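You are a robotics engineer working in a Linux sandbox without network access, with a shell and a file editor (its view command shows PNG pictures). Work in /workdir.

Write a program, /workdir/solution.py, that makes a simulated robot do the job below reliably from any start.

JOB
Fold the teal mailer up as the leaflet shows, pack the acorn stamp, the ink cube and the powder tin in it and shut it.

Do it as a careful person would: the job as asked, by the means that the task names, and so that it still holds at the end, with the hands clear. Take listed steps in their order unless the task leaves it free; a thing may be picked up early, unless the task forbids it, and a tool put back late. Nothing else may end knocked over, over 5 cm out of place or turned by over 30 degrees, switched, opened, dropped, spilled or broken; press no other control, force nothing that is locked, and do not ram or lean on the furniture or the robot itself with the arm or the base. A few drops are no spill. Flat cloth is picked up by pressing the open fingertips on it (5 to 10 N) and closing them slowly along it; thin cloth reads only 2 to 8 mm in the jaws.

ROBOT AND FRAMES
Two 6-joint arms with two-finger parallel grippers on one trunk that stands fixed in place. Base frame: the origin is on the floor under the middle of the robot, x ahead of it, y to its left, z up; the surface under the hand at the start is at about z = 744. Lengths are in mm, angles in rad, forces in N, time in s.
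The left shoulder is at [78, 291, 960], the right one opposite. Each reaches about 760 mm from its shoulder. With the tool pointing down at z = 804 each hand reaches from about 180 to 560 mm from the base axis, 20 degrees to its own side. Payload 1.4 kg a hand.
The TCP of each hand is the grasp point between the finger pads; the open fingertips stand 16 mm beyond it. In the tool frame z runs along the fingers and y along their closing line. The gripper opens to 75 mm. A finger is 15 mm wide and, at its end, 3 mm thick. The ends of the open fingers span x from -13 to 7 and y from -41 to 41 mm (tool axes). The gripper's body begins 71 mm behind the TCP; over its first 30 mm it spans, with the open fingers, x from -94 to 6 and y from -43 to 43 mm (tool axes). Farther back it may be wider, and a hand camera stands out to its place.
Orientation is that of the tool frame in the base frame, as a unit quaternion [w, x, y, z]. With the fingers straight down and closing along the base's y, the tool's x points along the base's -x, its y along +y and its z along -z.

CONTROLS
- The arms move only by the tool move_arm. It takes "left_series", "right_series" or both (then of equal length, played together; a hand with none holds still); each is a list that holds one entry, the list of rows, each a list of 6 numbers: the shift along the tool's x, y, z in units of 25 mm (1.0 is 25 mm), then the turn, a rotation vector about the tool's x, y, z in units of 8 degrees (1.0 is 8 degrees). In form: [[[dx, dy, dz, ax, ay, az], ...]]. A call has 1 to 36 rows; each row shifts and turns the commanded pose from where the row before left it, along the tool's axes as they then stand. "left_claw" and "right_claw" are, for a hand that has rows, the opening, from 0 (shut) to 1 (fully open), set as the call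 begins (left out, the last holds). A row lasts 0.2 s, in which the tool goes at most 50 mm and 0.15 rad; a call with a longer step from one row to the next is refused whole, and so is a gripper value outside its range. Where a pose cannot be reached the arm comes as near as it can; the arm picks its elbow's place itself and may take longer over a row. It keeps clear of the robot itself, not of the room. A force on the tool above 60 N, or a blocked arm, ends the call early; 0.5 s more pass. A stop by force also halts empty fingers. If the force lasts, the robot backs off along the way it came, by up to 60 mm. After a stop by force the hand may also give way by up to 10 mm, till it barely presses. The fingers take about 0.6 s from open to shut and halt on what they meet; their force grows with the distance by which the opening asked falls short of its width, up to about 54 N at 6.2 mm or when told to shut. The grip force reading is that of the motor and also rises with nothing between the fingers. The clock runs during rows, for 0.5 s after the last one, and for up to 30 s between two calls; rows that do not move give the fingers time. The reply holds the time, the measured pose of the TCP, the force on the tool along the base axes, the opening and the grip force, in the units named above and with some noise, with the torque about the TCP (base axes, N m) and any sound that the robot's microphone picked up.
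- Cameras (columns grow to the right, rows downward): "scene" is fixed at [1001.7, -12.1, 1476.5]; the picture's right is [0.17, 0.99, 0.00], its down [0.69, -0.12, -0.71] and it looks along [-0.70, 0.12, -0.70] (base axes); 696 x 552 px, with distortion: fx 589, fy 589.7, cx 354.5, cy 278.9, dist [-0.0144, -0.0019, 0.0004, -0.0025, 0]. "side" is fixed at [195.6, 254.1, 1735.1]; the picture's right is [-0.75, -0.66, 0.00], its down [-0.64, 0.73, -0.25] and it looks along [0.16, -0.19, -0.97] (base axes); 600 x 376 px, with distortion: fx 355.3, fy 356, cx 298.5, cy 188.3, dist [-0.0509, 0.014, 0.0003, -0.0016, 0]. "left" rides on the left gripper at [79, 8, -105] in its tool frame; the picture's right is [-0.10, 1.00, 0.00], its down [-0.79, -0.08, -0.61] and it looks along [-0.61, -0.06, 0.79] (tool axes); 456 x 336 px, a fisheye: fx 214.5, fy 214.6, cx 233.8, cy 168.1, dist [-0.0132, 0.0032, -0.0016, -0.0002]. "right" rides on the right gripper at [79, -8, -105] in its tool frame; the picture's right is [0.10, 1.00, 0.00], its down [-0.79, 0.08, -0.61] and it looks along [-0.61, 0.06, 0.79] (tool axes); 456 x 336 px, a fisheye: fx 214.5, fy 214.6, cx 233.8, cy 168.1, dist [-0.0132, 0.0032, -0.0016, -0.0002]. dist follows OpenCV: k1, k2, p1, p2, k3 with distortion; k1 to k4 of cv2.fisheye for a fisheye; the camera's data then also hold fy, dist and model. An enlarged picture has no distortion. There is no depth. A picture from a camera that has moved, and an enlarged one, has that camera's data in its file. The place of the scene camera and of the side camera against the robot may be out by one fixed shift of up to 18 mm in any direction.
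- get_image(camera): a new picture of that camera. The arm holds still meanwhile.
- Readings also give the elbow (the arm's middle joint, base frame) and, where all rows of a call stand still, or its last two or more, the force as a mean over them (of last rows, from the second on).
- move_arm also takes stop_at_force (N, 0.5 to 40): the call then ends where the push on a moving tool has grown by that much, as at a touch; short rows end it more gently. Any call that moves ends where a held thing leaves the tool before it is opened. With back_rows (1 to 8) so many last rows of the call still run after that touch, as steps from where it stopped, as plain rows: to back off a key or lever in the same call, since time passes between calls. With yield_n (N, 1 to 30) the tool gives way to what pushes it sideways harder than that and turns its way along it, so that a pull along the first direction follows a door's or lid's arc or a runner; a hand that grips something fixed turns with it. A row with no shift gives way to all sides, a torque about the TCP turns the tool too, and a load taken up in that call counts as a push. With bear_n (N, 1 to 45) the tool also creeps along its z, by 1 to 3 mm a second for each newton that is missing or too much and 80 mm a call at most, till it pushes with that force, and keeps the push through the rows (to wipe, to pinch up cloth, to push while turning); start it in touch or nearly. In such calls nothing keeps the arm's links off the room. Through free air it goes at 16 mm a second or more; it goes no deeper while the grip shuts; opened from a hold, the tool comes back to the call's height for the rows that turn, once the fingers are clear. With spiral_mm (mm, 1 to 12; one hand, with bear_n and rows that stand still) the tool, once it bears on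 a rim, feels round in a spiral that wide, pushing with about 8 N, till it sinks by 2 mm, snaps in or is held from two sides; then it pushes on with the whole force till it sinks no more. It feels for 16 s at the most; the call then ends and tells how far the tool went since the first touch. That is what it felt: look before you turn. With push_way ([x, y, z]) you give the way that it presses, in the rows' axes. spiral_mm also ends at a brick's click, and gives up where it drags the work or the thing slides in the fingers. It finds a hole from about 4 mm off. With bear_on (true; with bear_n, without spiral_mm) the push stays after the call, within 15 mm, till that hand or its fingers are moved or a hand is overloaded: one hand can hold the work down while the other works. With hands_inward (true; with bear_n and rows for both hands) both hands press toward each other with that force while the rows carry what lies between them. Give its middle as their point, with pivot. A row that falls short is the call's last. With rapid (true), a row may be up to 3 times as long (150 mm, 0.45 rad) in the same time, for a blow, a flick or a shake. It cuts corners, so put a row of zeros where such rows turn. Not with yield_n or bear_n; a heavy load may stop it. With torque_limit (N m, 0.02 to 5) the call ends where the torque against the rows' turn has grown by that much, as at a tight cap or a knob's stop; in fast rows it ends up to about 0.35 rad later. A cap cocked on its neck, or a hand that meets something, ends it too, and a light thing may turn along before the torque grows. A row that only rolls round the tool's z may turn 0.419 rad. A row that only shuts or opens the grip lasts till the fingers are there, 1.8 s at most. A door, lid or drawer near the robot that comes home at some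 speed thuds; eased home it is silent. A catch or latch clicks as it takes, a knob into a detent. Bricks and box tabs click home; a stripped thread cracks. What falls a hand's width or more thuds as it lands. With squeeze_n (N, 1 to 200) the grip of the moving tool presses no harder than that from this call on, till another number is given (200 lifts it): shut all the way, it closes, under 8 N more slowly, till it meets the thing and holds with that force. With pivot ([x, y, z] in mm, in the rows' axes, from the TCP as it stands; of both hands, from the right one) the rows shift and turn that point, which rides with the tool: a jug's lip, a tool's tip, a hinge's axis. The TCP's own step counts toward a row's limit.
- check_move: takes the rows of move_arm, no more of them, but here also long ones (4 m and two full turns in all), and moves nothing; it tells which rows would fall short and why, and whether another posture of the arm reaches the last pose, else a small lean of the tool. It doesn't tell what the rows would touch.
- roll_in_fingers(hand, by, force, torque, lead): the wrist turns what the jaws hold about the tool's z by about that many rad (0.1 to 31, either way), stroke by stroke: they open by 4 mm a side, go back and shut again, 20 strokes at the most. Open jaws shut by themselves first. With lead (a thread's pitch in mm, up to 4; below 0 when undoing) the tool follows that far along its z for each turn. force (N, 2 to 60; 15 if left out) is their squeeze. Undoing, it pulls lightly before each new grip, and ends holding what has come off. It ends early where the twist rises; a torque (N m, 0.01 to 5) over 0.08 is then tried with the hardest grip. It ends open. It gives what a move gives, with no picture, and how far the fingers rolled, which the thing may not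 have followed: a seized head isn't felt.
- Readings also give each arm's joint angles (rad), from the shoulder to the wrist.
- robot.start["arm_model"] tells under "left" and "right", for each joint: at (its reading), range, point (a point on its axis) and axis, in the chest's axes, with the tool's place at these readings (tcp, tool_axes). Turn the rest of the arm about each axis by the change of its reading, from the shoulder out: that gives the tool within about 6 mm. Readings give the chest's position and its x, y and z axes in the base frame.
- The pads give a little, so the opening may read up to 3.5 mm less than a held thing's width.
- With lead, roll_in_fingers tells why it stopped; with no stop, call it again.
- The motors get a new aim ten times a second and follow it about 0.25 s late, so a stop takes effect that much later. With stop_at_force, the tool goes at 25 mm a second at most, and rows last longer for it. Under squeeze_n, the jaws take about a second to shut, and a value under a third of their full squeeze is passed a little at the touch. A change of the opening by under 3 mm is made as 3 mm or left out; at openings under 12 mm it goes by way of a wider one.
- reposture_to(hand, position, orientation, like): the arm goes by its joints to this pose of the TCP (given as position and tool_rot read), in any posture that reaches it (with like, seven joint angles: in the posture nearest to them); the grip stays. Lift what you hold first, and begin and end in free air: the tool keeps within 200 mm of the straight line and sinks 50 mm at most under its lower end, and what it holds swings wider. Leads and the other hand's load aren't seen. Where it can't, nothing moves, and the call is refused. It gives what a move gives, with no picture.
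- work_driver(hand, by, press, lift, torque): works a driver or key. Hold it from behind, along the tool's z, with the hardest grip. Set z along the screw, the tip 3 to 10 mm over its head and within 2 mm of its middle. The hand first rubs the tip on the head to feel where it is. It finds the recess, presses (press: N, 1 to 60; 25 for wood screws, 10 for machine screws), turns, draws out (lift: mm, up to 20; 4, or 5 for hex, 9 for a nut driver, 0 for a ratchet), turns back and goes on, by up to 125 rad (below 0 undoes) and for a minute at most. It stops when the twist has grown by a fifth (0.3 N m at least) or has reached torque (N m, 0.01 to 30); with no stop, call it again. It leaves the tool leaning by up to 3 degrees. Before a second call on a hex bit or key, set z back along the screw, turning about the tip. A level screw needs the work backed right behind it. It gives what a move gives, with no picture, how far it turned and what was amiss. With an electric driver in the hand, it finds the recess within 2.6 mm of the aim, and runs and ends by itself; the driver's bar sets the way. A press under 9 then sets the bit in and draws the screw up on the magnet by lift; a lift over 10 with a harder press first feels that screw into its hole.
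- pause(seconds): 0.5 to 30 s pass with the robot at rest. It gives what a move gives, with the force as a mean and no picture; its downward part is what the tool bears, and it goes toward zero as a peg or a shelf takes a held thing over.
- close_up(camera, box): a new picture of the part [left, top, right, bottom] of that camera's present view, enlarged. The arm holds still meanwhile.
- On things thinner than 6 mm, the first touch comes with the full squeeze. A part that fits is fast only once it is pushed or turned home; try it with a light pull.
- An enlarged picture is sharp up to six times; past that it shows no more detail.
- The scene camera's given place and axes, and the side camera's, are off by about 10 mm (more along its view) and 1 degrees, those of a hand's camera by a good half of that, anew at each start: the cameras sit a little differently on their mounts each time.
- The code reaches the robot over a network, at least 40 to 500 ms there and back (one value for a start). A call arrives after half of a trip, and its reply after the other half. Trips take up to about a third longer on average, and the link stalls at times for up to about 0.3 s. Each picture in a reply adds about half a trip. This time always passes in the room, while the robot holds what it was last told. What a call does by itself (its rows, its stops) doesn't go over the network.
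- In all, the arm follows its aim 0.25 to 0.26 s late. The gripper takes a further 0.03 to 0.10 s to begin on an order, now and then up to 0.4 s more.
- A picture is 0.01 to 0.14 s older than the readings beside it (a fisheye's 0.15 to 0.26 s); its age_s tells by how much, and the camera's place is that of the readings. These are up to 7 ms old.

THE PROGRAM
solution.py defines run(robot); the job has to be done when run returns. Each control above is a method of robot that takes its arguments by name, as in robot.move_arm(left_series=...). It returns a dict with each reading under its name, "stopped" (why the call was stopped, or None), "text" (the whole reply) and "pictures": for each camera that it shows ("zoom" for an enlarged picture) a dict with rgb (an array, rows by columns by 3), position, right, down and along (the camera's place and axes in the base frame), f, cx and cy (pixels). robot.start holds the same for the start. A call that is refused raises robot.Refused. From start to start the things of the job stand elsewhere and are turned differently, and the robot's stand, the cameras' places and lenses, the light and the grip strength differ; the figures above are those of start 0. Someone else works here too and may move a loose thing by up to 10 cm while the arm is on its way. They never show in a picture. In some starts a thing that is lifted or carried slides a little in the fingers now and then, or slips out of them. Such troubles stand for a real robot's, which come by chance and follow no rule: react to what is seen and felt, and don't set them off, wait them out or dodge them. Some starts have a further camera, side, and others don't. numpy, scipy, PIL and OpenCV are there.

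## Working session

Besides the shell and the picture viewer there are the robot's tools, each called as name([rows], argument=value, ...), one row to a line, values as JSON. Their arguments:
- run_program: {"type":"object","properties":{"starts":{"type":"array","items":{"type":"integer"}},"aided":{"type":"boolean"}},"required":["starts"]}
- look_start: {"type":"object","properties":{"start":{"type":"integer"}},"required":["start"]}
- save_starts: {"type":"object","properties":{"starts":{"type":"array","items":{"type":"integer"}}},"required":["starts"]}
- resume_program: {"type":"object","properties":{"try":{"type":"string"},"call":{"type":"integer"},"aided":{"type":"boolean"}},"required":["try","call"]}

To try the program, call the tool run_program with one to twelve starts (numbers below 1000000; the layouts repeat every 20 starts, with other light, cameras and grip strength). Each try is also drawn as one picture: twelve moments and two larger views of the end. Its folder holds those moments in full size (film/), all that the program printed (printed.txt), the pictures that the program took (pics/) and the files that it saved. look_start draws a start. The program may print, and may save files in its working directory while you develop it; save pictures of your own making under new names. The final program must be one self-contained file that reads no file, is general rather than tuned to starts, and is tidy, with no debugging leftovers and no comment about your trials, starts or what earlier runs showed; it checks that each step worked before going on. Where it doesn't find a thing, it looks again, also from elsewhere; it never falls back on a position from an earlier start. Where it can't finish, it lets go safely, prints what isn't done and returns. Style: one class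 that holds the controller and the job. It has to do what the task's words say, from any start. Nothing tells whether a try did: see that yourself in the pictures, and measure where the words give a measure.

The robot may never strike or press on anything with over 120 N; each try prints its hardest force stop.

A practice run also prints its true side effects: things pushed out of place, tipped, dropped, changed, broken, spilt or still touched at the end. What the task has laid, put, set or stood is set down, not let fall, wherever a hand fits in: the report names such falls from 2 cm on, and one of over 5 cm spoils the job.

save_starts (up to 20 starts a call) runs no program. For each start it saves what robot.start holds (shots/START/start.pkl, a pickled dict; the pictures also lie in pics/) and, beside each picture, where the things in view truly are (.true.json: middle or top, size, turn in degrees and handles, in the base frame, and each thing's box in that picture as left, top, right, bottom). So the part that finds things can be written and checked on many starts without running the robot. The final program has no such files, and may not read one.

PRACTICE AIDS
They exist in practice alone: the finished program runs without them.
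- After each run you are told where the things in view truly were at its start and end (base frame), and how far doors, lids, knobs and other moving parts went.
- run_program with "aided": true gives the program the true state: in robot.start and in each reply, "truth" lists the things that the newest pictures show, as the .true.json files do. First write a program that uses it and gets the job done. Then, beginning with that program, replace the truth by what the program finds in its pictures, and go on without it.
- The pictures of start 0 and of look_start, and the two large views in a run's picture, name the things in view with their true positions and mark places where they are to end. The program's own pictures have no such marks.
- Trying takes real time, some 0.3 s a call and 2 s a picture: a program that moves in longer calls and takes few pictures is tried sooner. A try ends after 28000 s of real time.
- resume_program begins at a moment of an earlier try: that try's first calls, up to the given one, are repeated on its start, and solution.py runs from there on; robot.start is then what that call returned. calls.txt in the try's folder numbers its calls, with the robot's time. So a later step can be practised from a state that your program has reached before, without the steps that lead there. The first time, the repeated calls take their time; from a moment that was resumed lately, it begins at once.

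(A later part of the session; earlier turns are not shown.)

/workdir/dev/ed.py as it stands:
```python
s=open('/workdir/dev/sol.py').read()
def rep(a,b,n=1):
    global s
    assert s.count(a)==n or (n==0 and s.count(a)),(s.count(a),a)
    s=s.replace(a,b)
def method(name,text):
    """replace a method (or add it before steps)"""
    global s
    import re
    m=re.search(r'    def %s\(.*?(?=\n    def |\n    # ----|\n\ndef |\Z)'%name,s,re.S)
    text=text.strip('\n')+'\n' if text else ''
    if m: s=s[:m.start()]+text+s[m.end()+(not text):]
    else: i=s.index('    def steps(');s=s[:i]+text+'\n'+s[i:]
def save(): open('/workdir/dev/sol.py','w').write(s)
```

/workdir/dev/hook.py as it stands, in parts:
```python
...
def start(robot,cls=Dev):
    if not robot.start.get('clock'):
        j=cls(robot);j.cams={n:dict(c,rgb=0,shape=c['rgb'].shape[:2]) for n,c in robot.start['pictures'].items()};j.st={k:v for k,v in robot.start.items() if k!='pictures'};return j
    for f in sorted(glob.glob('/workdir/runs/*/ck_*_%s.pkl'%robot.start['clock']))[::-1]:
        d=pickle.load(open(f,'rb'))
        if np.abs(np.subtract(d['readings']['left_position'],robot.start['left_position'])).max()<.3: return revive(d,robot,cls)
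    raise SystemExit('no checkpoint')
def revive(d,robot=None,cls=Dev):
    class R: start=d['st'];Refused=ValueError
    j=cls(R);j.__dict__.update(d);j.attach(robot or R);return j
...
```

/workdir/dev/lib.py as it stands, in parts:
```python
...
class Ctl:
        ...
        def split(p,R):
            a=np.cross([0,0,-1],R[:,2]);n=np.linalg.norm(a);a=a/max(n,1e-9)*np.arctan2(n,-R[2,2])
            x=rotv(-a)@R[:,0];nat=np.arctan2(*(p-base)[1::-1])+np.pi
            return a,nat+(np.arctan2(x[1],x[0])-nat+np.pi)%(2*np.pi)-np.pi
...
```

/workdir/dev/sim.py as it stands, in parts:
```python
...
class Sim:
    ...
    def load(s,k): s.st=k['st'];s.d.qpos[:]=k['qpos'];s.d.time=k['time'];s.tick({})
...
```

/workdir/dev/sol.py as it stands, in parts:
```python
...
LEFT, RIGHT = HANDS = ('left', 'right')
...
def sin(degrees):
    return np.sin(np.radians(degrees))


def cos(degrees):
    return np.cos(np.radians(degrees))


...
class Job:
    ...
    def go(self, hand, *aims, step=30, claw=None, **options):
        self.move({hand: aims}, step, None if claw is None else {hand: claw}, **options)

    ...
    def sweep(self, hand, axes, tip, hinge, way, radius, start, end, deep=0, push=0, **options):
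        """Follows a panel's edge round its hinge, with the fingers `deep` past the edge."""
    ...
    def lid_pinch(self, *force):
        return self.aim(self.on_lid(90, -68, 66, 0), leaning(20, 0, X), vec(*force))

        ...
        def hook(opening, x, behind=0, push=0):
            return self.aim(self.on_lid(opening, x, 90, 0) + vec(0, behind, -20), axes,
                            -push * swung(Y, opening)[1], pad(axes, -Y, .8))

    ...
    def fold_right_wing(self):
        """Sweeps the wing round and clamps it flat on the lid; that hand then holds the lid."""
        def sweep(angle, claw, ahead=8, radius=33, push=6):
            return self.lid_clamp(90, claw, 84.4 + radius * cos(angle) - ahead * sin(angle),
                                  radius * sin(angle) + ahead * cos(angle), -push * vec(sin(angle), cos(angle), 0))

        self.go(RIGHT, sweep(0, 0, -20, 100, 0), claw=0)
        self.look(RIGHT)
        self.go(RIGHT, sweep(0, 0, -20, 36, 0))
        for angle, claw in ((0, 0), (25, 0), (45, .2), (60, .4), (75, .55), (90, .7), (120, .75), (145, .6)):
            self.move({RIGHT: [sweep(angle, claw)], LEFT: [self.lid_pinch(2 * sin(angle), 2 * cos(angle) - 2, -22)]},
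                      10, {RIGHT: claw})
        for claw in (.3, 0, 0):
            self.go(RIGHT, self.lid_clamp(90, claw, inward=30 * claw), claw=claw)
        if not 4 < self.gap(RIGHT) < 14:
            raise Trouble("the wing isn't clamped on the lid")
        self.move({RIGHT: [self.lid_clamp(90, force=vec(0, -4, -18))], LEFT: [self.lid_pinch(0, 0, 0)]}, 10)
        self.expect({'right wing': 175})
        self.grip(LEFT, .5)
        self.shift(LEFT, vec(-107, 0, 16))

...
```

```bash
cd /workdir && ls runs/056_start34 runs/057_start34 | grep -v look | head -60; tail -5 runs/057_start34/calls.txt; sed -n 265,275p runs/057_start34/calls.txt | cut -c1-150; cat runs/058*/out.txt | tail -5; cat dev/sim.py
```

```text
runs/056_start34:
calls.txt
ck_201_374.6.pkl
ck_224_421.0.pkl
ck_232_439.9.pkl
ck_248_464.1.pkl
film
film.png
out.txt
pics
printed.txt
s031_812.png
s032_636.png
solution.py

runs/057_start34:
c037.png
calls.txt
ck_252_472.4.pkl
ck_271_503.5.pkl
film
film.png
out.txt
pics
printed.txt
s033_905.png
s034_885.png
s035_908.png
s036_935.png
solution.py
280 517.6 s move_arm
281 519.1 s move_arm
282 520.0 s move_arm
283 520.9 s move_arm
284 521.1 s close_up
265 493.5 s move_arm
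266 495.0 s move_arm
267 496.5 s move_arm
268 497.8 s move_arm
269 500.2 s move_arm
270 502.3 s move_arm
271 503.5 s pause
272 508.2 s move_arm
273 508.4 s get_image
274 509.9 s move_arm
275 511.9 s move_arm
"""offline MuJoCo replica. usage: sim.py [-p x,y,yaw] [-f stage] [-t stage] [-q]   (exp.run is played; -f resumes before that stage)"""
import sys,mujoco,time,io,contextlib,glob
from lib import *
import col,dry
from scipy.spatial import ConvexHull
S=lambda a,k=1e-3:' '.join('%.6g'%x for x in np.ravel(a)*k)
def rect(a,b,c,d): return [(a,c),(b,c),(b,d),(a,d)]
def panels():
    P={'':(None,None,None,0,[rect(-87.3,87.3,-54,54)]+[rect(87.3*k,95.7*k,*y) for k in(-1,1) for y in((-54,-40),(-17,17),(40,54))]+[rect(91.5*k,95.7*k,-40,40) for k in(-1,1)])}
    P['front wall']=('',(0,-54),(-1,0),187,[rect(-93.7,93.7,-111.5,-54)])
    P['back wall']=('',(0,54),(1,0),187,[rect(-93.7,93.7,54,112)])
    P['lid']=('back wall',(0,112),(1,0),171,[rect(-85.5,85.5,112,217)])
    P['tuck flap']=('lid',(0,217),(1,0),161,[[(-80.5,217),(80.5,217),(80.5,248),(74,263.5),(58.5,270),(-58.5,270),(-74,263.5),(-80.5,248)]])
    for n,k in('left ',-1),('right ',1):
        m=lambda p,j=1:[(k*x,j*y) for x,y in p]
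        P[n+'lid wing']=('lid',(84.4*k,0),(0,-k),96,[m([(84.4,210),(134,194),(134,160),(120,136),(100,119),(84.4,114)])])
        for w,j in('front',-1),('back',1): P[n+w+' ear']=(w+' wall',(92.4*k,0),(0,-k),53,[m([(94.2,57.7),(143,60),(143,94),(118,108),(94.2,110)],j)])
        P[n+'outer wall']=('',(95.7*k,0),(0,-k),111,[m(rect(95.7,154,-55.5,55.5))])
        P[n+'wall top']=(n+'outer wall',(154*k,0),(0,-k),108,[m(rect(154,160.6,-51,51))])
        P[n+'inner wall']=(n+'wall top',(160.6*k,0),(0,-k),102,[m([(160.6,-51),(217,-48.5),(217,48.5),(160.6,51)]),m(rect(217,220.1,20,38)),m(rect(217,220.1,-38,-20))])
    return P
PAN=panels()
def mesh(A,pts): A.append(f'<mesh name="m{len(A)}" vertex="{S(pts)}"/>');return f'type="mesh" mesh="m{len(A)-1}"'
def build(arms,x,y,yaw,z,items):
    A=[];act=[];eq=[]
    def pan(n):
        par,o,ax,L,polys=PAN[n];s=f'<body name="p{n}"'+(f' pos="{S([x,y,z+.1])}" euler="0 0 {yaw}"><freejoint/>' if par is None else f'><joint name="{n}" pos="{S([*o,0])}" axis="{S([*ax,0],1)}" armature="3e-4" damping="{L*4e-5}" frictionloss="{L*.135e-3}" solreffriction=".004 1" solimpfriction=".99 .99 .001" stiffness="1" range="-120 178"/>')
        for i,p in enumerate(polys):
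            t=1.4 if 'inner' in n and i else 1.5
            s+=f'<geom name="{"".join(w[0] for w in n.split()) or "floor"}{"tab" if t<1.5 else ""}#{i}" {mesh(A,[(*q,h) for q in p for h in(-t,t)])} density="180" friction=".45" contype="1" conaffinity="15"/>'
        return s+''.join(pan(c) for c in PAN if PAN[c][0]==n)+'</body>'
    W=pan('')
    for h,bit in zip(H,(2,4)):
        a=arms[h];F=dry.frames(a,a.at);cc=f'contype="{bit}" conaffinity="{14-bit}" mass="0"';c=h[0].upper()
        for j in range(6):
            W+=f'<body gravcomp="1"><inertial pos="{S(a.pt[min(j+1,5)])}" mass="{[.3,1,.7,.4,.3,.5][j]}" diaginertia=".001 .001 .001"/><joint name="{h}{j}" pos="{S(a.pt[j])}" axis="{S(a.ax[j],1)}" damping="{Ctl.K[j]*9e-5}" frictionloss="{[.6,.6,.6,.08,.06,.03][j]}" armature=".003"/>'
            act.append(f'<position joint="{h}{j}" kp="{Ctl.K[j]/1e3}"/>')
            for i,(l,p,q,ra,rb) in enumerate(col.CAP[:5]):
                if l==j-1: W+=f'<geom name="{c}{["upper","elbow","fore","j4","j5"][i]}" type="capsule" size="{(ra+rb)/2e3}" fromto="{S([F[l][0]+F[l][1]@p,F[l][0]+F[l][1]@q])}" {cc} friction=".6"/>'
        W+=f'<body name="{h}" pos="{S(a.tcp)}" quat="{S(np.roll(Rot.from_matrix(a.R0).as_quat(),1),1)}"><geom name="{c}body" type="box" pos="-.044 0 -.08" size=".05 .044 .01" {cc} friction=".6"/><geom name="{c}motor" type="capsule" fromto="-.044 0 -.1 -.044 0 -.165" size=".03" {cc}  friction=".6"/><geom name="{c}cam" type="box" pos=".088 0 -.12" size=".014 .02 .014" {cc} friction=".6"/><geom name="{c}rod" type="capsule" fromto="-.02 0 -.125 .088 0 -.12" size=".006" {cc} friction=".6"/>'
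        for k in 1,-1:
            lv=[(16,-7,0,2.5),(-11,-30,0,7),(-42,-60,1,20),(-56,-94,1,26),(-70,-94,1,27)]
            W+=f'<body gravcomp="1"><inertial pos="0 0 -.03" mass=".06" diaginertia="4e-5 4e-5 4e-5"/><joint name="{h}f{k}" type="slide" axis="0 {k} 0" range="0 .0375" damping="100" armature=".3"/>'
            for i in range(4): W+=f'<geom name="{c}{"pad" if i==0 else "fin"}{"+-"[k<0]}#{i}" {mesh(A,[(xx,k*yy,l[0]) for l in lv[i:i+2] for xx in(l[1],6.7) for yy in l[2:]])} {cc} friction="{1 if i==0 else .7}" condim="4"/>'
            W+='</body>'
        act.append(f'<position joint="{h}f1" kp="35000" forcerange="-100 100"/>');eq.append(f'<joint joint1="{h}f1" joint2="{h}f-1" solref=".004 1" solimp=".999 .999 .001"/>')
        W+='</body>'*7
    for t in items:
        sz=np.array(t['size'])/2;W+=f'<body name="{t["name"]}" pos="{S([*t["centre"][:2],z-1.5+sz[2]])}" euler="0 0 {t["yaw"]}"><freejoint/><geom name="{t["name"].split()[1]}" '+(f'type="cylinder" size="{S(sz[1:])}"' if 'tin' in t['name'] else f'type="box" size="{S(sz)}"')+' mass=".025" friction=".5" contype="8" conaffinity="15"/></body>'
    return mujoco.MjModel.from_xml_string(f'''<mujoco><option timestep=".002" cone="elliptic" impratio="100" integrator="implicitfast"/><default><geom solref=".008 1" solimp=".9 .98 .001"/></default><asset>{"".join(A)}</asset>
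<worldbody><geom name="table" type="plane" pos="0 0 {(z-1.5)/1e3}" size="1 1 1" friction=".5" contype="8" conaffinity="15"/>{W}</worldbody><equality>{"".join(eq)}</equality><actuator>{"".join(act)}</actuator></mujoco>''')
class Sim:
    Refused=ValueError
    def __init__(s,x,y,yaw,z=737,start=14,verbose=True):
        st=pickle.load(open(f'/workdir/shots/{start}/start.pkl','rb'));s.A={h:Arm(st['arm_model'][h],np.array(st['chest position'])) for h in H};s.verbose=verbose;s.z=z
        s.items=[dict(name='acorn stamp',centre=[485,-214],size=[50,38,20],yaw=34),dict(name='ink cube',centre=[522,-275],size=[36,36,18],yaw=20),dict(name='powder tin',centre=[549,-341],size=[43,43,18],yaw=0)]
        s.m=m=build(s.A,x,y,yaw,z,s.items);m.dof_armature[:6]=[.2]*3+[1e-3]*3;s.d=d=mujoco.MjData(m);mujoco.mj_setConst(m,d);s.N=list(PAN)[1:]
        s.jid=np.array([m.joint(n).id for n in s.N]);s.qa=m.jnt_qposadr[s.jid];s.L=np.array([PAN[n][3] for n in s.N])
        s.st=dict(rest=np.zeros(16),anchor=np.zeros(16),E=np.full(16,9.),P={h:s.A[h].fk(s.A[h].at) for h in H},q={h:s.A[h].at for h in H},g={h:1. for h in H},gc={h:1. for h in H},lock={h:0 for h in H})
        s.ja={h:[m.joint(f'{h}{j}').qposadr[0] for j in range(6)] for h in H}
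        for h in H: d.joint(h+'f1').qpos=d.joint(h+'f-1').qpos=.0375
        s.gn=[m.geom(i).name.split('#')[0] for i in range(m.ngeom)];s.con={};s.warn=set();s.tick({});s.base=st;s.start=dict(st,**s.rep());s.start['clock']=0;s.nshot=0
    def q(s,h): return s.d.qpos[s.ja[h]]+s.A[h].at
    def force(s,h):
        J=s.A[h].jac(s.q(h))[2];return -np.linalg.solve(J.T,Ctl.K*(s.st['q'][h]-s.q(h))-Ctl.K*.09*s.d.qvel[s.m.joint(h+'0').dofadr[0]:][:6])[:3]
    def tick(s,q1,T=.2):
        m,d,t=s.m,s.d,s.st;q0=dict(t['q']);n=int(round(T/.02));f=np.zeros(6)
        for i in range(n):
            for k,h in enumerate(H):
                if h in q1: t['q'][h]=q0[h]+(q1[h]-q0[h])*(i+1)/n
                t['gc'][h]+=np.clip((t['g'][h] or -.1)-t['gc'][h],-.033,.033)
                d.ctrl[7*k:7*k+6]=t['q'][h]-s.A[h].at;d.ctrl[7*k+6]=.0375*t['gc'][h]
            a=np.degrees(d.qpos[s.qa]);up=.5*(a-9)>np.maximum(t['rest'],0);t['anchor'][up]=.5*(a[up]-9)
            r=np.where(up,t['anchor'],np.minimum(t['rest'],t['anchor']+np.where(t['anchor']>5,.25,.5)*(a-t['anchor']+9+.25*t['anchor'])));t['rest']=r=np.where(r<0,np.maximum(r,np.minimum(0,a-t['E'])),r)
            r[np.array(['ear' in n for n in s.N])&(a<-36)&(t['anchor']==0)]=-45;t['E'][r==-45]=37
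            t['E']=np.maximum(t['E'],np.abs(a-r));m.qpos_spring[s.qa]=np.radians(r);m.jnt_stiffness[s.jid]=1.35e-3*s.L/np.radians(t['E'])*(.8+.2*np.sqrt(t['E']/30))
            for h in H:
                ii=[s.N.index(h+n) for n in(' outer wall',' wall top',' inner wall')]
                if not t['lock'][h] and a[ii[1]]>79 and a[ii].sum()>268 and a[ii[0]]<93: t['lock'][h]=1;s.snd='heard: click, click'
                if t['lock'][h]: m.qpos_spring[s.qa[ii]]=np.radians([90,82,98]);m.jnt_stiffness[s.jid[ii]]=5
            mujoco.mj_step(m,d,10)
            if i%3==0:
                for c,(g1,g2) in enumerate(d.contact.geom):
                    a,b=sorted([s.gn[g1],s.gn[g2]])
                    if b=='table' and a[0] not in 'LR' or a=='table' or all(t['lock'].values()) and a[1:] in('fe','be','w') and b[1:] in('ow','iw','wt'): continue
                    mujoco.mj_contactForce(m,d,c,f)
                    if f[0]>.25: s.con[a+'/'+b]=max(s.con.get(a+'/'+b,0),f[0])
    def rep(s,stop=None):
        d=s.d;r=dict(stopped=stop,text=s.__dict__.pop('snd',''),clock=round(d.time,1))
        for h in H:
            p,R=s.A[h].fk(s.q(h));r.update({h+'_position':p,h+'_tool_rot':np.roll(Rot.from_matrix(R).as_quat(),1),h+'_joint angles':np.insert(s.q(h),2,0),h+'_finger_gap':round(max(0,d.joint(h+'f1').qpos[0]*2e3+2.5*(s.st['g'][h]==0)),1),h+'_force':s.force(h),h+'_finger_force':0})
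        def thing(n,b): R=b.xmat.reshape(3,3);return dict(name=n,centre=list(b.xpos*1e3),yaw=np.degrees(np.arctan2(R[1,0],R[0,0])),tilt=np.degrees(np.arccos(min(1,R[2,2]))))
        r['truth']=[thing('teal mailer',d.body('p'))]+[dict(name='teal mailer '+n,now=round(a,1)) for n,a in zip(s.N,np.degrees(d.qpos[s.qa]).tolist())]+[dict(thing(t['name'],d.body(t['name'])),size=t['size']) for t in s.items]
        return r
    def move_arm(s,**k):
        hs=[h for h in H if h+'_series' in k];t=s.st;stop=None
        for h in hs: t['g'][h]=k.get(h+'_claw',t['g'][h])
        if 'squeeze_n' in k:
            for h in hs: s.m.actuator_forcerange[7*H.index(h)+6,0]=-2*min(50,k['squeeze_n'])
        for i in range(len(k[hs[0]+'_series'][0])):
            q={}
            for h in hs:
                r=np.array(k[h+'_series'][0][i]);p,R=t['P'][h];t['P'][h]=p+R@r[:3]*25,R@rotv(np.radians(r[3:]*8))
                assert np.linalg.norm(r[:3])<=2 and np.radians(np.linalg.norm(r[3:])*8)<=.15
                q[h],e=s.A[h].ik(*t['P'][h],t['q'][h])
                if e>2: s.warn.add('!IK')
            s.tick(q)
            B={h:col.spheres(dry.frames(s.A[h],t['q'][h]),6,75*t['g'][h]) for h in H};dd=col.pairs(*B.values())[:10,:10]
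            if dd.min()<15: s.warn.add('!ARM%d-%d'%np.unravel_index(dd.argmin(),dd.shape))
            for h in hs:
                P,r=B[h]
                if min((np.hypot(np.maximum(P[3:,:,0]-160,0),np.maximum(np.abs(P[3:,:,2]-835)-35,0))-r[3:]).min(),(np.linalg.norm(P[4:,:,:2]-s.A[h].pt[0,:2],axis=-1)-r[4:]).min()-65)<10: s.warn.add('!PLATE')
            if max(np.linalg.norm(s.force(h)) for h in hs)>65:
                stop='force';s.warn.add('!FORCE')
                for h in H: t['q'][h]=s.q(h);t['P'][h]=s.A[h].fk(s.q(h))
                break
        s.tick({},.5);return s.rep(stop)
    def flush(s):
        o=' '.join([f'{k}:{v:.0f}' for k,v in s.con.items() if k not in getattr(s,'prev',{}) or v>2*s.prev[k]+3]+sorted(s.warn));s.prev=s.con;s.con={};s.warn=set();return o
    def pause(s,seconds): s.tick({},seconds);return s.rep()
    def get_image(s,**k): return dict(s.rep(),pictures=dict(s.base['pictures'],zoom=s.base['pictures']['scene']))
    close_up=get_image
    def draw(s,az=-60,el=25,W=520,span=520):
        m,d=s.m,s.d;C=d.body('p').xpos*1e3+[0,0,90];R=d.body('p').xmat.reshape(3,3);a=np.arctan2(R[1,0],R[0,0])+np.radians(az);e=np.radians(el)
        n=np.array([np.cos(a)*np.cos(e),np.sin(a)*np.cos(e),np.sin(e)]);u=np.array([-np.sin(a),np.cos(a),0]);B=np.array([u,np.cross(u,n),n])*W/span
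        im=np.full((W*4//5,W,3),235,'u1');zb=np.full(im.shape[:2],-1e9);ball=Rot.random(40,1).apply([1,0,0])
        for g in range(1,m.ngeom):
            z=m.geom_size[g];ty=m.geom_type[g];i=m.geom_dataid[g]
            P=m.mesh_vert[m.mesh_vertadr[i]:][:m.mesh_vertnum[i]] if ty==7 else np.array([(a,b,c) for a in(-1,1) for b in(-1,1) for c in(-1,1)])*z if ty==6 else np.vstack([(ball*z[0] if ty==3 else [(z[0]*np.cos(t),z[0]*np.sin(t),0) for t in np.arange(16)*np.pi/8])+np.array([0,0,k*z[1]]) for k in(-1,1)])
            P=((P@d.geom_xmat[g].reshape(3,3).T+d.geom_xpos[g])*1e3-C)@B.T+[W/2,W*.4,0];hull=ConvexHull(P)
            c=np.array({'L':(90,90,200),'R':(200,130,90)}.get(s.gn[g][0],(130+sum(map(ord,s.gn[g]))*37%90,210,60)))
            for f,q in zip(hull.simplices,hull.equations):
                if q[2]<.02: continue
                lo=np.clip(P[f,:2].min(0),0,[W,W*.8]).astype(int);hi=np.clip(P[f,:2].max(0)+2,0,[W,W*.8]).astype(int)
                if (hi<=lo).any(): continue
                k=np.zeros((hi-lo)[::-1],'u1');cv2.fillConvexPoly(k,np.round((P[f,:2]-lo)*16).astype('i4'),1,shift=4);Y,X=np.nonzero(k);X+=lo[0];Y+=lo[1]
                D=np.clip(-(q[0]*X+q[1]*Y+q[3])/q[2],P[f,2].min(),P[f,2].max());ok=D>zb[Y,X];zb[Y[ok],X[ok]]=D[ok];im[Y[ok],X[ok]]=c*(.55+.45*(q[:3]@unit([.4,-.7,.6])))
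        return im
    def shot(s,tag='',views=((-60,25),),**k):
        for v in views: s.nshot+=1;cv2.imwrite(f'/workdir/runs/0_sim/s{s.nshot:03d}_{tag}.png',s.draw(*v,**k))
    def dump(s): return dict(st=s.st,qpos=s.d.qpos.copy(),time=s.d.time)
    def load(s,k): s.st=k['st'];s.d.qpos[:]=k['qpos'];s.d.time=k['time'];s.tick({})
if __name__=='__main__':
    import argparse,importlib
    a=argparse.ArgumentParser();a.add_argument('-p',default='374,121,-84');a.add_argument('-f',type=int,default=0);a.add_argument('-t',type=int);a.add_argument('-m',default='hook');a=a.parse_args()
    import hook;mod=importlib.import_module(a.m);D='/workdir/runs/0_sim';os.makedirs(D,exist_ok=True);os.chdir(D)
    for f in glob.glob('s*'): os.remove(f)
    r=Sim(*map(float,a.p.split(',')));t0=time.time()
    if a.f: k,d=pickle.load(open(f'k_{a.p}_{a.f-1}.pkl','rb'));r.load(k);r.start=r.rep();j=hook.revive(d,r,mod.Dev)
    else: j=hook.start(r,mod.Dev)
    hook.play(j,a.t,lambda i:pickle.dump((r.dump(),j.state()),open(f'k_{a.p}_{i}.pkl','wb')))
    print('real',round(time.time()-t0))cat: 'runs/058*/out.txt': No such file or directory
```

```bash
cd /workdir && ls runs/058*; cat runs/058*/printed.txt | tail; python - <<'E'
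s=open('dev/hook.py').read()
a=s.index("    for f in sorted(glob.glob('/workdir/runs/*/ck_*_%s.pkl'");b=s.index("def revive")
s=s[:a]+'''    best=[]
    for f in sorted(glob.glob('/workdir/runs/*/ck_*.pkl'))[::-1]:
        if abs(float(f.split('_')[-1][:-4])-robot.start['clock'])>3: continue
        d=pickle.load(open(f,'rb'));e=max(np.abs(np.subtract(d['readings'][h+'_position'],robot.start[h+'_position'])).max() for h in HANDS);best.append((round(e/.5),len(best),f,d))
    if best and min(best)[0]<8:
        print('resume',min(best)[:3]);j=revive(min(best)[3],robot,cls);j.readings=robot.start;return j
    raise RuntimeError('no checkpoint %s %s'%(robot.start['clock'],[b[:3] for b in best]))
'''+s[b:]
open('dev/hook.py','w').write(s)
E
```

```text
calls.txt
film
film.png
printed.txt
solution.py
no checkpoint
```

resume_program(try="057_start34", call=271, aided=true)

```text
start 34: the program ran to its end; ended at 524 s after 15 calls; force stops 0; side effects: so mailer lid is still touched; so mailer right dust is still touched; so mailer left dust is still touched; picture: runs/059_start34/film.png
truly, at the start (base frame, mm): teal mailer middle [374.0, 121.0, 737.0], turned -84.0 degrees; acorn stamp middle [485.0, -214.0, 753.0], turned 34.0 degrees; teal mailer inside top [378.0, 121.0, 738.0], turned -84.0 degrees; ink cube middle [522.0, -275.0, 751.0], turned 20.0 degrees; powder tin middle [549.0, -341.0, 752.0], turned 38.0 degrees; teal mailer right front ear middle [305.0, -3.0, 737.0], turned to -0.0 degrees (shut 90.0, open 0.0); teal mailer front wall middle [292.0, 112.0, 737.0], turned to 0.0 degrees (shut 90.0, open 0.0); teal mailer right outer wall middle [387.0, -3.0, 737.0], turned to -0.0 degrees (shut 90.0, open 0.0); teal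 mailer right wall top middle [390.0, -36.0, 737.0], turned to 0.0 degrees (shut 90.0, open 0.0); teal mailer right inner wall middle [394.0, -67.0, 737.0], turned to 0.0 degrees (shut 90.0, open 0.0); teal mailer left front ear middle [280.0, 228.0, 737.0], turned to -0.0 degrees (shut 90.0, open 0.0); teal mailer right back ear middle [467.0, 14.0, 737.0], turned to 0.0 degrees (shut 90.0, open 0.0); teal mailer back wall middle [457.0, 130.0, 737.0], turned to -0.0 degrees (shut 90.0, open 0.0); teal mailer left outer wall middle [361.0, 245.0, 737.0], turned to -0.0 degrees (shut 90.0, open 0.0); teal mailer left wall top middle [357.0, 277.0, 737.0], turned to 0.0 degrees (shut 90.0, open 0.0); teal mailer left back ear middle [443.0, 245.0, 737.0], turned to 0.0 degrees (shut 90.0, open 0.0)
truly, at the end (base frame, mm): teal mailer middle [328.0, 135.0, 774.0], turned -83.0 degrees; acorn stamp middle [485.0, -214.0, 753.0], turned 34.0 degrees; teal mailer inside top [332.0, 136.0, 772.0], turned -83.0 degrees; ink cube middle [522.0, -275.0, 751.0], turned 20.0 degrees; powder tin middle [549.0, -341.0, 752.0], turned 38.0 degrees; teal mailer right lid wing middle [421.0, 40.0, 832.0], turned to 4.2 degrees (shut 90.0, open 0.0); teal mailer left lid wing middle [397.0, 250.0, 831.0], turned to -1.7 degrees (shut 90.0, open 0.0); teal mailer right wall top middle [379.0, 48.0, 816.0], turned to 89.1 degrees (shut 90.0, open 0.0); teal mailer left wall top middle [357.0, 232.0, 816.0], turned to 87.5 degrees (shut 90.0, open 0.0); teal mailer lid middle [409.0, 145.0, 831.0], turned to 40.1 degrees (shut 90.0, open 0.0); teal mailer right inner wall middle [359.0, 49.0, 795.0], turned to 90.2 degrees (shut 90.0, open 0.0); teal mailer right outer wall middle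 [360.0, 42.0, 795.0], turned to 89.5 degrees (shut 90.0, open 0.0); teal mailer tuck flap middle [413.0, 146.0, 908.0], turned to -0.0 degrees (shut 90.0, open 0.0); teal mailer left inner wall middle [338.0, 226.0, 795.0], turned to 92.1 degrees (shut 90.0, open 0.0); teal mailer left outer wall middle [336.0, 233.0, 795.0], turned to 89.5 degrees (shut 90.0, open 0.0); teal mailer back wall middle [386.0, 142.0, 758.0], turned to 90.6 degrees (shut 90.0, open 0.0)
truly, parts that move: teal mailer right front ear turns from 90 (shut) to 0 (open) degrees: -0 at the start, -0 to -0 on the way, -0 at the end; teal mailer front wall turns from 90 (shut) to 0 (open) degrees: 0 at the start, 0 to 0 on the way, 0 at the end; teal mailer right outer wall turns from 90 (shut) to 0 (open) degrees: -0 at the start, -0 to 89.6 on the way, 89.5 at the end; teal mailer right wall top turns from 90 (shut) to 0 (open) degrees: 0 at the start, 0 to 89.1 on the way, 89.1 at the end; teal mailer right inner wall turns from 90 (shut) to 0 (open) degrees: 0 at the start, 0 to 91.3 on the way, 90.2 at the end; teal mailer left front ear turns from 90 (shut) to 0 (open) degrees: -0 at the start, -0 to -0 on the way, -0 at the end; teal mailer right back ear turns from 90 (shut) to 0 (open) degrees: 0 at the start, 0 to 0 on the way, 0 at the end; teal mailer back wall turns from 90 (shut) to 0 (open) degrees: -0 at the start, -0 to 91.3 on the way, 90.6 at the end
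 941#285 R 56 48 110 e 2 -6 -3 F 1 -2 0 g2 | 
FAILED 15 fold the right wing the wing isn't clamped on the lid
```

```bash
cd /workdir && cat runs/059*/out.txt | cut -c1-200; dev/o 057 13 16; ls runs/059*/film
```

```text
resume (1, 0, '/workdir/runs/057_start34/ck_271_503.5.pkl')
== 15 fold the right wing, from call 271
 934#272 R 185 73 113 e 1 -1 0 F 0 0 0 g0 | 
 935 look36 R 0.67  d 1 0 0 0 tip 1 -2 0
 936#274 R 122 72 114 e 1 -2 1 F 0 -1 0 g0 | 
 938#275 R 117 30 112 e 0 -16 -1 F 1 4 -1 g0 L -71 47 120 e -3 -7 -4 F 1 0 26 g2 | rlw=17 X=360 Y=132 yaw=-87
 938#276 R 110 18 113 e -1 -15 0 F 1 3 -2 g0 L -71 46 119 e -3 -8 -5 F -2 -1 26 g2 | rlw=42
 938#277 R 101 16 113 e -1 -17 0 F 3 0 0 g15 L -70 46 120 e -2 -8 -4 F 0 0 25 g2 | rlw=63
 938#278 R 91 21 114 e -3 -15 1 F 3 -2 -1 g30 L -69 46 120 e -1 -8 -4 F -1 0 26 g2 | rlw=79
 938#279 R 84 28 116 e -1 -13 3 F 6 -3 1 g41 L -70 47 120 e -2 -7 -4 F -2 1 26 g2 | rlw=90 X=364 yaw=-85
 938#280 R 79 39 116 e 3 -8 3 F 13 -6 5 g52 L -72 51 119 e -4 -3 -5 F -5 2 25 g2 | llw=-2 rlw=45 X=371 yaw=-81
 938#281 R 68 60 110 e 7 3 -3 F 13 -8 2 g56 L -80 65 114 e -12 11 -10 F -8 4 17 g3 | l=26 Y=135 Z=761 yaw=-78 tilt=27
 938#282 R 55 71 114 e 2 7 1 F 3 -5 1 g45 L -78 60 114 e -10 6 -10 F -3 5 20 g2 | rlw=42 X=364 yaw=-81
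 941#283 R 56 54 111 e 2 -2 -2 F 0 2 0 g22 | l=38 rlw=11 X=328 Y=133 Z=773 tilt=43
 941#284 R 56 48 110 e 2 -6 -3 F 2 -3 0 g2 | l=40 rlw=4 Y=135 yaw=-83
 941#285 R 56 48 110 e 2 -6 -3 F 1 -2 0 g2 | 
FAILED 15 fold the right wing the wing isn't clamped on the lid
== 13 free, from call 248
 112#249 L -26 0 6 F 0 -1 2 g0 | Y=129
   rfe=90 fw=91 row=90 rwt=89 riw=92 lfe=90 rbe=90 bw=89 low=90 lwt=88 lbe=90 liw=92 l=-31 X=366 Y=129 Z=737 yaw=-84
== 14 raise the lid, from call 252
 905 look33 R 0.67/0.66/0.68  d 0 1 0 -1 tip 1 3 0 l=-16(-31)
 885 look34 R 0.40 BAD d 0 0 0 0 tip 0 0 0
 908 look35 L 0.69/0.71/0.70  d -1 -2 0 0 tip -2 1 0 l=-17(-31)
 917#264 L -100 50 128 F 0 4 -1 g60 | l=0 llw=2
 919#266 L -68 51 125 F 1 -1 2 g2 | l=-2 llw=-1
 926#270 R 191 -45 100 F -2 2 -1 g23 | bw=91
   rfe=90 fw=91 row=90 rwt=89 riw=91 lfe=90 rbe=90 bw=91 low=90 lwt=88 lbe=90 liw=92 l=-2 X=366 Y=129 Z=737 yaw=-84
== 15 fold the right wing, from call 271
 935 look36 R 0.69  d 1 0 0 0 tip 0 -2 0
 938#275 R 120 29 113 F -1 5 -2 g0 L -71 47 120 e -3 -7 -4 F 0 -1 24 g2 | rlw=21 X=361 Y=131 yaw=-87
 938#276 R 109 11 114 F 1 6 -2 g0 L -70 47 120 e -2 -7 -4 F -2 -1 24 g2 | rlw=50
 938#277 R 92 15 116 F 2 -4 0 g30 L -69 47 120 e -1 -7 -4 F 0 1 24 g2 | rlw=80
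 938#278 R 72 43 120 F 1 -2 1 g60 L -69 46 120 e -1 -8 -4 F 1 1 24 g2 | rlw=38
 938#279 R 58 64 121 F 2 -4 2 g60 L -70 46 119 e -2 -8 -5 F 1 2 26 g2 | rlw=25 X=365 yaw=-84
 938#280 R 52 75 120 F 4 -7 2 g45 L -70 47 119 e -2 -7 -5 F 1 3 25 g2 | rlw=11 Y=129
 941#281 R 52 53 118 F -4 4 1 g33 | rlw=15 X=362 yaw=-86
FAILED 15 fold the right wing the wing isn't clamped on the lid
00_502s.png
01_502s.png
02_502s.png
03_502s.png
04_502s.png
05_502s.png
06_524s.png
07_524s.png
08_524s.png
09_524s.png
10_524s.png
11_524s.png
```

View /workdir/runs/059_start34/film.png

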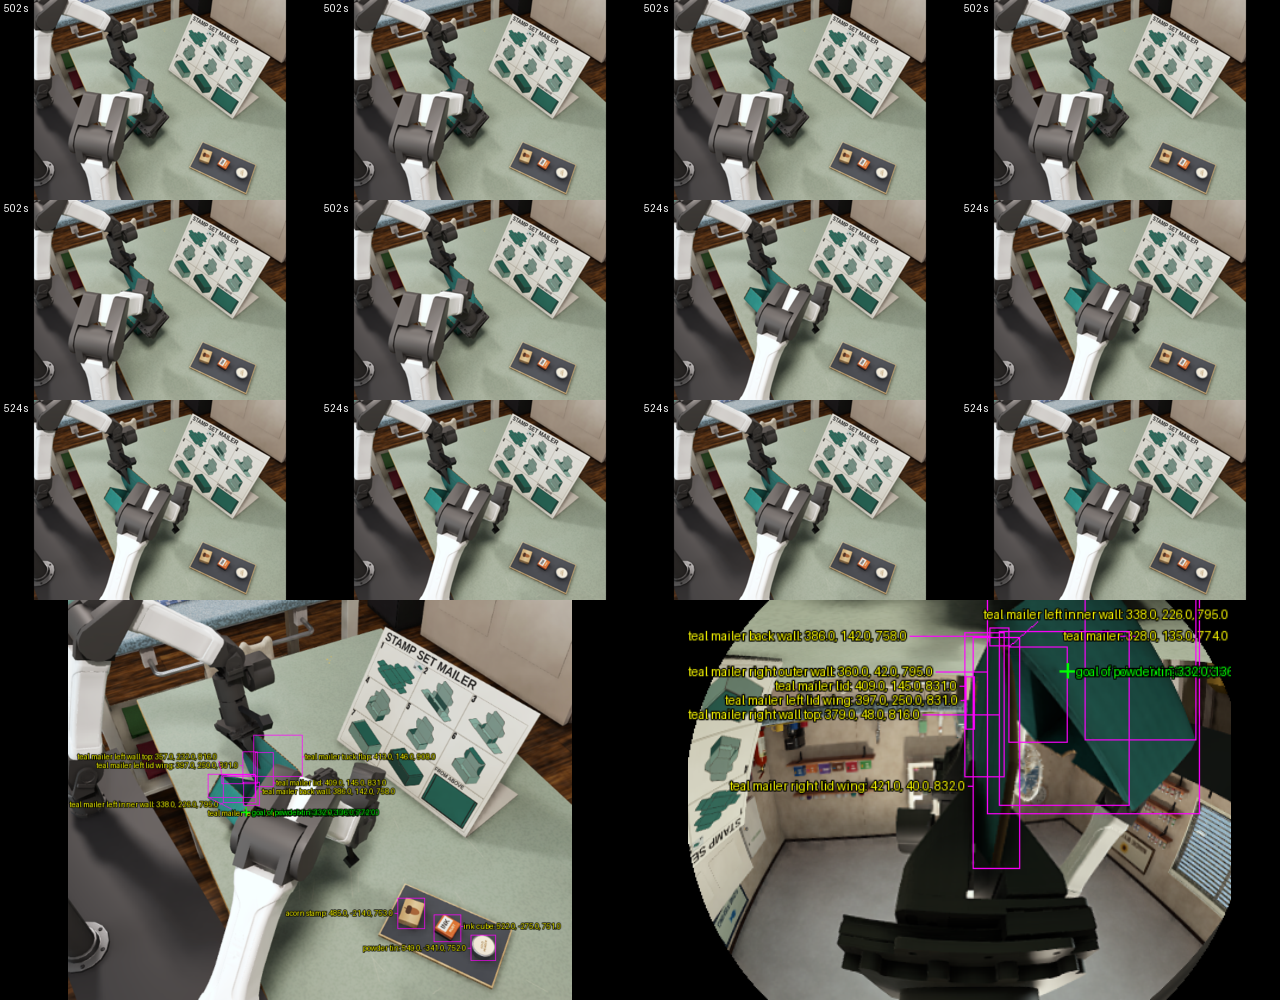

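```bash
cd /workdir
cd dev && python - <<'E'
from ed import *
rep("def sweep(angle, claw, ahead=8, radius=33, push=6):","def sweep(angle, claw, ahead=5, radius=28, push=4):")
rep("((0, 0), (25, 0), (45, .2), (60, .4), (75, .55), (90, .7), (120, .75), (145, .6))","((0, .3), (20, .6), (45, .75), (70, .8), (90, .8), (120, .8), (145, .6))")
rep("self.lid_pinch(2 * sin(angle), 2 * cos(angle) - 2, -22)","self.lid_pinch(2 * sin(angle), 3 * cos(angle) - 2.5, -22)")
save()
E
./s -f 15 -t 18 | tail -70
```

```text
== 15 fold the right wing, from call 219
 934 R 184 74 113 e 0 0 0 F -3 -3 1 g0 |  {Lpad+/l:9 Lfin+/l:9 Lpad-/l:9 Lfin-/l:12 Lpad+/llw:7 Lfin+/llw:7 Lpad-/llw:7 Lfin-/llw:10 Lfin+/tf:1}
 938 R 115 56 112 e 2 -5 -1 F 5 5 0 g22 L -70 51 121 e -2 -3 -3 F 1 0 20 g4 | rlw=7 X=372 Y=122 yaw=-85 {Rpad+/rlw:3}
 938 R 112 59 112 e 3 -3 -1 F 6 2 1 g45 L -70 50 121 e -2 -4 -3 F 0 0 20 g4 | X=369 yaw=-87 {Lfin+/tf:1}
 938 R 104 61 112 e 3 2 -1 F 7 6 0 g56 L -70 49 121 e -2 -5 -3 F -1 0 20 g4 | l=0 rlw=9 X=366 Y=124 {Rfin+/rlw:1}
 938 R 92 62 114 e 3 6 1 F 7 5 0 g60 L -70 48 121 e -2 -6 -3 F -2 1 20 g4 | rlw=11 X=364 yaw=-89
 938 R 82 65 115 e 3 9 2 F 7 2 1 g60 L -71 48 121 e -3 -6 -3 F -2 2 20 g4 |  {Rpad+/l:5}
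 938 R 67 72 117 e 1 10 4 F 4 0 1 g60 L -70 48 120 e -2 -6 -4 F -1 3 20 g4 | rlw=14
 938 R 61 79 117 e 2 14 4 F 3 0 1 g45 L -70 48 120 e -2 -6 -4 F 0 4 20 g4 | rlw=9 X=367 yaw=-87
 941 R 57 64 114 e 3 8 1 F 2 5 0 g22 | rlw=13 {Lfin-/tf:1}
 941 R 55 57 113 e 1 3 0 F 0 3 -1 g0 | rlw=5
 941 R 55 57 113 e 1 3 0 F 1 1 0 g0 |  {Lfin-/tf:1}
FAILED 15 fold the right wing the wing isn't clamped on the lid
real 4
```

```bash
cd /workdir/dev && python - <<'E'
from ed import *
rep("def sweep(angle, claw, ahead=5, radius=28, push=4):","def sweep(angle, claw, ahead=8, radius=31, push=6):")
rep("((0, .3), (20, .6), (45, .75), (70, .8), (90, .8), (120, .8), (145, .6))","((0, .8), (20, .8), (45, .8), (70, .8), (90, .8), (120, .8), (145, .6))")
rep("self.go(RIGHT, sweep(0, 0, -20, 100, 0), claw=0)","self.go(RIGHT, sweep(0, .8, -20, 100, 0), claw=.8)")
rep("sweep(0, 0, -20, 36, 0)","sweep(0, .8, -20, 34, 0)")
save()
E
./s -f 15 -t 18 | tail -70
```

```text
== 15 fold the right wing, from call 219
 934 R 184 104 113 e 0 0 0 F -3 -4 0 g60 |  {Lpad+/l:9 Lfin+/l:9 Lpad-/l:9 Lfin-/l:12 Lpad+/llw:7 Lfin+/llw:7 Lpad-/llw:7 Lfin-/llw:10 Lfin+/tf:1}
 938 R 116 67 111 e 1 -9 -2 F 4 6 0 g60 L -70 50 121 e -2 -4 -3 F 1 0 20 g4 | rlw=9 X=370 Y=123 yaw=-86 {Rpad+/rlw:4 Lfin+/tf:1}
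 938 R 112 55 111 e 1 -11 -2 F 6 5 -1 g60 L -70 50 121 e -2 -4 -3 F 0 0 20 g4 | rlw=29
 938 R 100 45 112 e -1 -12 -1 F 6 4 -2 g60 L -71 50 121 e -3 -4 -3 F -1 1 20 g4 | rlw=59
 938 R 86 44 113 e -1 -8 0 F 6 3 -1 g60 L -71 51 121 e -3 -3 -3 F -2 2 20 g4 | rlw=86
 938 R 76 50 114 e 0 -3 1 F 7 -1 0 g60 L -71 51 121 e -3 -3 -3 F -2 3 21 g5 | rlw=108 X=373 yaw=-84
 938 R 63 65 115 e 1 4 2 F 7 -3 1 g60 L -72 53 120 e -4 -1 -4 F -1 4 21 g5 | rlw=140 X=376 Y=121 yaw=-82
 938 R 57 71 115 e 3 6 2 F 7 -5 2 g45 L -73 54 120 e -5 0 -4 F -1 5 21 g4 | rlw=161 X=379 yaw=-80 {Lfin+/tf:0}
 941 R 57 53 112 e 3 -4 -1 F 5 1 1 g23 | rlw=151 {Lfin-/tf:1}
 941 R 56 53 112 e 2 -1 -1 F 3 1 0 g5 | rlw=180 X=375 yaw=-83 {Rpad+/rlw:17 Rpad-/l:12 Lfin+/tf:0 Rfin-/l:9 Rpad-/rlw:7 Rfin-/rlw:7 Rpad+/l:8 Rfin+/l:8 Rfin+/rlw:9}
 944 R 56 51 111 e 2 -3 -2 F 3 2 18 g5 L -72 52 120 e -4 -2 -4 F 1 1 -1 g4 |  {Lfin-/tf:1}
   fw=86 bw=92 l=-3 lfe=90 lbe=90 low=90 lwt=82 liw=98 rlw=180 rfe=90 rbe=90 row=90 rwt=82 riw=98 X=374 Y=122 Z=737 yaw=-83
== 16 fold the left wing, from call 235
 960 L -77 21 116 e -1 3 0 F -8 2 0 g0 | llw=118 X=370 {Lfin-/llw:1 Lpad-/llw:6 Lpad+/llw:5}
 963 L -76 9 107 e 0 5 2 F -8 3 0 g0 R 58 37 108 e 4 -3 -3 F 7 1 15 g5 | l=13 llw=120 {Lfin+/tf:1}
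 963 L -74 -1 96 e 2 4 4 F -7 4 -1 g0 R 58 26 104 e 4 -2 -3 F 9 1 13 g5 | l=26 llw=122
 963 L -74 -8 84 e 3 2 4 F -8 1 4 g0 R 58 18 98 e 4 -1 -2 F 9 -1 12 g5 | l=39
 965 L -130 5 94 e 0 0 -1 F 4 1 -4 g0 | llw=87 X=372 {Lpad+/llw:1 liw/llw:2}
   fw=86 bw=92 l=39 llw=87 lfe=90 lbe=90 low=90 lwt=82 liw=98 rlw=179 rfe=90 rbe=90 row=90 rwt=82 riw=98 X=372 Y=123 Z=737 yaw=-83
== 17 tuck the flap in, from call 244
 983 L -27 -46 164 e -2 -3 0 F 0 6 5 g75 R 57 23 97 e 3 4 -3 F 0 -1 0 g4 | tf=13 X=377 {Lpad-/tf:6}
 983 L -27 -53 149 e -2 -3 0 F 0 2 6 g75 R 57 23 96 e 3 4 -4 F 0 -1 0 g4 | tf=36
 983 L -26 -52 132 e -1 -3 1 F -1 -2 6 g75 R 57 23 96 e 3 4 -4 F 0 0 2 g4 | tf=59
 983 L -27 -44 116 e -2 -2 1 F 0 -5 5 g75 R 57 24 96 e 3 6 -4 F -1 2 3 g4 | tf=83 Y=125
 985 L -26 -11 109 e -1 -3 1 F -1 3 8 g60 | l=41 tf=94 X=381
 985 L -26 -10 109 e -1 -3 0 F -1 0 7 g53 | tf=99 {Lpad+/l:5}
 986 R 58 27 97 e 4 7 -4 F -1 1 -5 g4 | l=39 tf=101
 987 R 58 20 92 e 4 0 -10 F 2 0 -2 g23 | tf=99 rlw=146
 988 R 134 21 101 e -1 1 0 F -2 0 -2 g22 | l=41 rlw=89 X=383 Y=123
 990 L -25 -6 108 e 0 4 1 F 0 2 5 g42 | tf=111 X=381
 992 L -25 -13 97 e 0 3 0 F 0 5 2 g42 | l=50
 992 L -25 -19 87 e 0 2 0 F 0 5 2 g42 | l=58
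 992 L -25 -22 78 e 0 2 1 F -2 3 5 g42 | l=65 tf=109
 992 L -25 -23 70 e 0 5 4 F -2 1 7 g42 | l=70
   fw=86 bw=92 l=70 tf=108 llw=87 lfe=90 lbe=90 low=90 lwt=82 liw=98 rlw=89 rfe=90 rbe=90 row=90 rwt=82 riw=98 X=381 Y=123 Z=737 yaw=-83
== 18 press the lid shut, from call 261
 997 R 60 -20 90 e 0 0 0 F 1 0 1 g0 | l=72 tf=106
 998 L -25 -27 67 e 0 1 1 F 0 0 5 g47 | fw=81 l=74 tf=96 {fw/tf:1 Lpad-/fw:2}
 999 L -25 -32 81 e 0 1 0 F 1 2 -2 g46 | X=378
 1001 R 63 -26 61 e 3 -1 -3 F 0 0 11 g0 | l=91 tf=89 Y=121 {Rpad-/l:7 Rpad+/l:4 floor/tf:3}
 1004 R 5 -46 57 e 5 -4 -4 F 0 0 13 g0 |  {Rpad+/l:5 Rpad-/l:8 floor/tf:5}
   fw=81 bw=92 l=90 tf=89 llw=87 lfe=90 lbe=90 low=90 lwt=82 liw=98 rlw=89 rfe=90 rbe=90 row=90 rwt=82 riw=98 X=378 Y=121 Z=737 yaw=-83
OK to 18 call 274 clock 466.0
real 13
```

resume_program(try="057_start34", call=271, aided=true)

```text
start 34: the program ran to its end; ended at 596 s after 59 calls; force stops 0; side effects: none; picture: runs/060_start34/film.png
truly, at the start (base frame, mm): teal mailer middle [374.0, 121.0, 737.0], turned -84.0 degrees; acorn stamp middle [485.0, -214.0, 753.0], turned 34.0 degrees; teal mailer inside top [378.0, 121.0, 738.0], turned -84.0 degrees; ink cube middle [522.0, -275.0, 751.0], turned 20.0 degrees; powder tin middle [549.0, -341.0, 752.0], turned 38.0 degrees; teal mailer right front ear middle [305.0, -3.0, 737.0], turned to -0.0 degrees (shut 90.0, open 0.0); teal mailer front wall middle [292.0, 112.0, 737.0], turned to 0.0 degrees (shut 90.0, open 0.0); teal mailer right outer wall middle [387.0, -3.0, 737.0], turned to -0.0 degrees (shut 90.0, open 0.0); teal mailer right wall top middle [390.0, -36.0, 737.0], turned to 0.0 degrees (shut 90.0, open 0.0); teal mailer right inner wall middle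 [394.0, -67.0, 737.0], turned to 0.0 degrees (shut 90.0, open 0.0); teal mailer left front ear middle [280.0, 228.0, 737.0], turned to -0.0 degrees (shut 90.0, open 0.0); teal mailer right back ear middle [467.0, 14.0, 737.0], turned to 0.0 degrees (shut 90.0, open 0.0); teal mailer back wall middle [457.0, 130.0, 737.0], turned to -0.0 degrees (shut 90.0, open 0.0); teal mailer left outer wall middle [361.0, 245.0, 737.0], turned to -0.0 degrees (shut 90.0, open 0.0); teal mailer left wall top middle [357.0, 277.0, 737.0], turned to 0.0 degrees (shut 90.0, open 0.0); teal mailer left back ear middle [443.0, 245.0, 737.0], turned to 0.0 degrees (shut 90.0, open 0.0)
truly, at the end (base frame, mm): teal mailer middle [373.0, 135.0, 737.0], turned -84.0 degrees; acorn stamp middle [485.0, -214.0, 753.0], turned 34.0 degrees; ink cube middle [522.0, -275.0, 751.0], turned 20.0 degrees; powder tin middle [549.0, -341.0, 752.0], turned 38.0 degrees; teal mailer lid middle [374.0, 135.0, 792.0], turned to 91.4 degrees (shut 90.0, open 0.0); teal mailer front wall middle [319.0, 130.0, 766.0], turned to 89.3 degrees (shut 90.0, open 0.0); teal mailer tuck flap middle [322.0, 130.0, 765.0], turned to 88.2 degrees (shut 90.0, open 0.0); teal mailer right wall top middle [383.0, 43.0, 795.0], turned to 89.1 degrees (shut 90.0, open 0.0); teal mailer left wall top middle [364.0, 227.0, 795.0], turned to 87.5 degrees (shut 90.0, open 0.0); teal mailer right lid wing middle [382.0, 56.0, 772.0], turned to 103.2 degrees (shut 90.0, open 0.0); teal mailer right front ear middle [352.0, 40.0, 765.0], turned to 89.5 degrees (shut 90.0, open 0.0); teal mailer right inner wall middle [382.0, 46.0, 766.0], turned to 91.1 degrees (shut 90.0, open 0.0); teal mailer left outer wall middle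 [364.0, 231.0, 766.0], turned to 89.5 degrees (shut 90.0, open 0.0); teal mailer left lid wing middle [366.0, 220.0, 771.0], turned to 88.9 degrees (shut 90.0, open 0.0); teal mailer right outer wall middle [383.0, 40.0, 766.0], turned to 89.6 degrees (shut 90.0, open 0.0); teal mailer left inner wall middle [365.0, 224.0, 767.0], turned to 91.8 degrees (shut 90.0, open 0.0)
truly, parts that move: teal mailer right front ear turns from 90 (shut) to 0 (open) degrees: -0 at the start, -0 to 89.5 on the way, 89.5 at the end; teal mailer front wall turns from 90 (shut) to 0 (open) degrees: 0 at the start, 0 to 91.3 on the way, 89.3 at the end; teal mailer right outer wall turns from 90 (shut) to 0 (open) degrees: -0 at the start, -0 to 89.6 on the way, 89.6 at the end; teal mailer right wall top turns from 90 (shut) to 0 (open) degrees: 0 at the start, 0 to 89.1 on the way, 89.1 at the end; teal mailer right inner wall turns from 90 (shut) to 0 (open) degrees: 0 at the start, 0 to 91.3 on the way, 91.1 at the end; teal mailer left front ear turns from 90 (shut) to 0 (open) degrees: -0 at the start, -0 to -0 on the way, -0 at the end; teal mailer right back ear turns from 90 (shut) to 0 (open) degrees: 0 at the start, 0 to 0 on the way, 0 at the end; teal mailer back wall turns from 90 (shut) to 0 (open) degrees: -0 at the start, -0 to 91.3 on the way, 91.1 at the end
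   rfe=90 fw=89 row=90 rwt=89 riw=91 lfe=90 rbe=90 bw=91 low=90 lwt=88 lbe=90 liw=92 l=91 llw=89 rlw=103 tf=88 X=373 Y=135 Z=737 yaw=-84
OK to 18 call 330 clock 596.4
```

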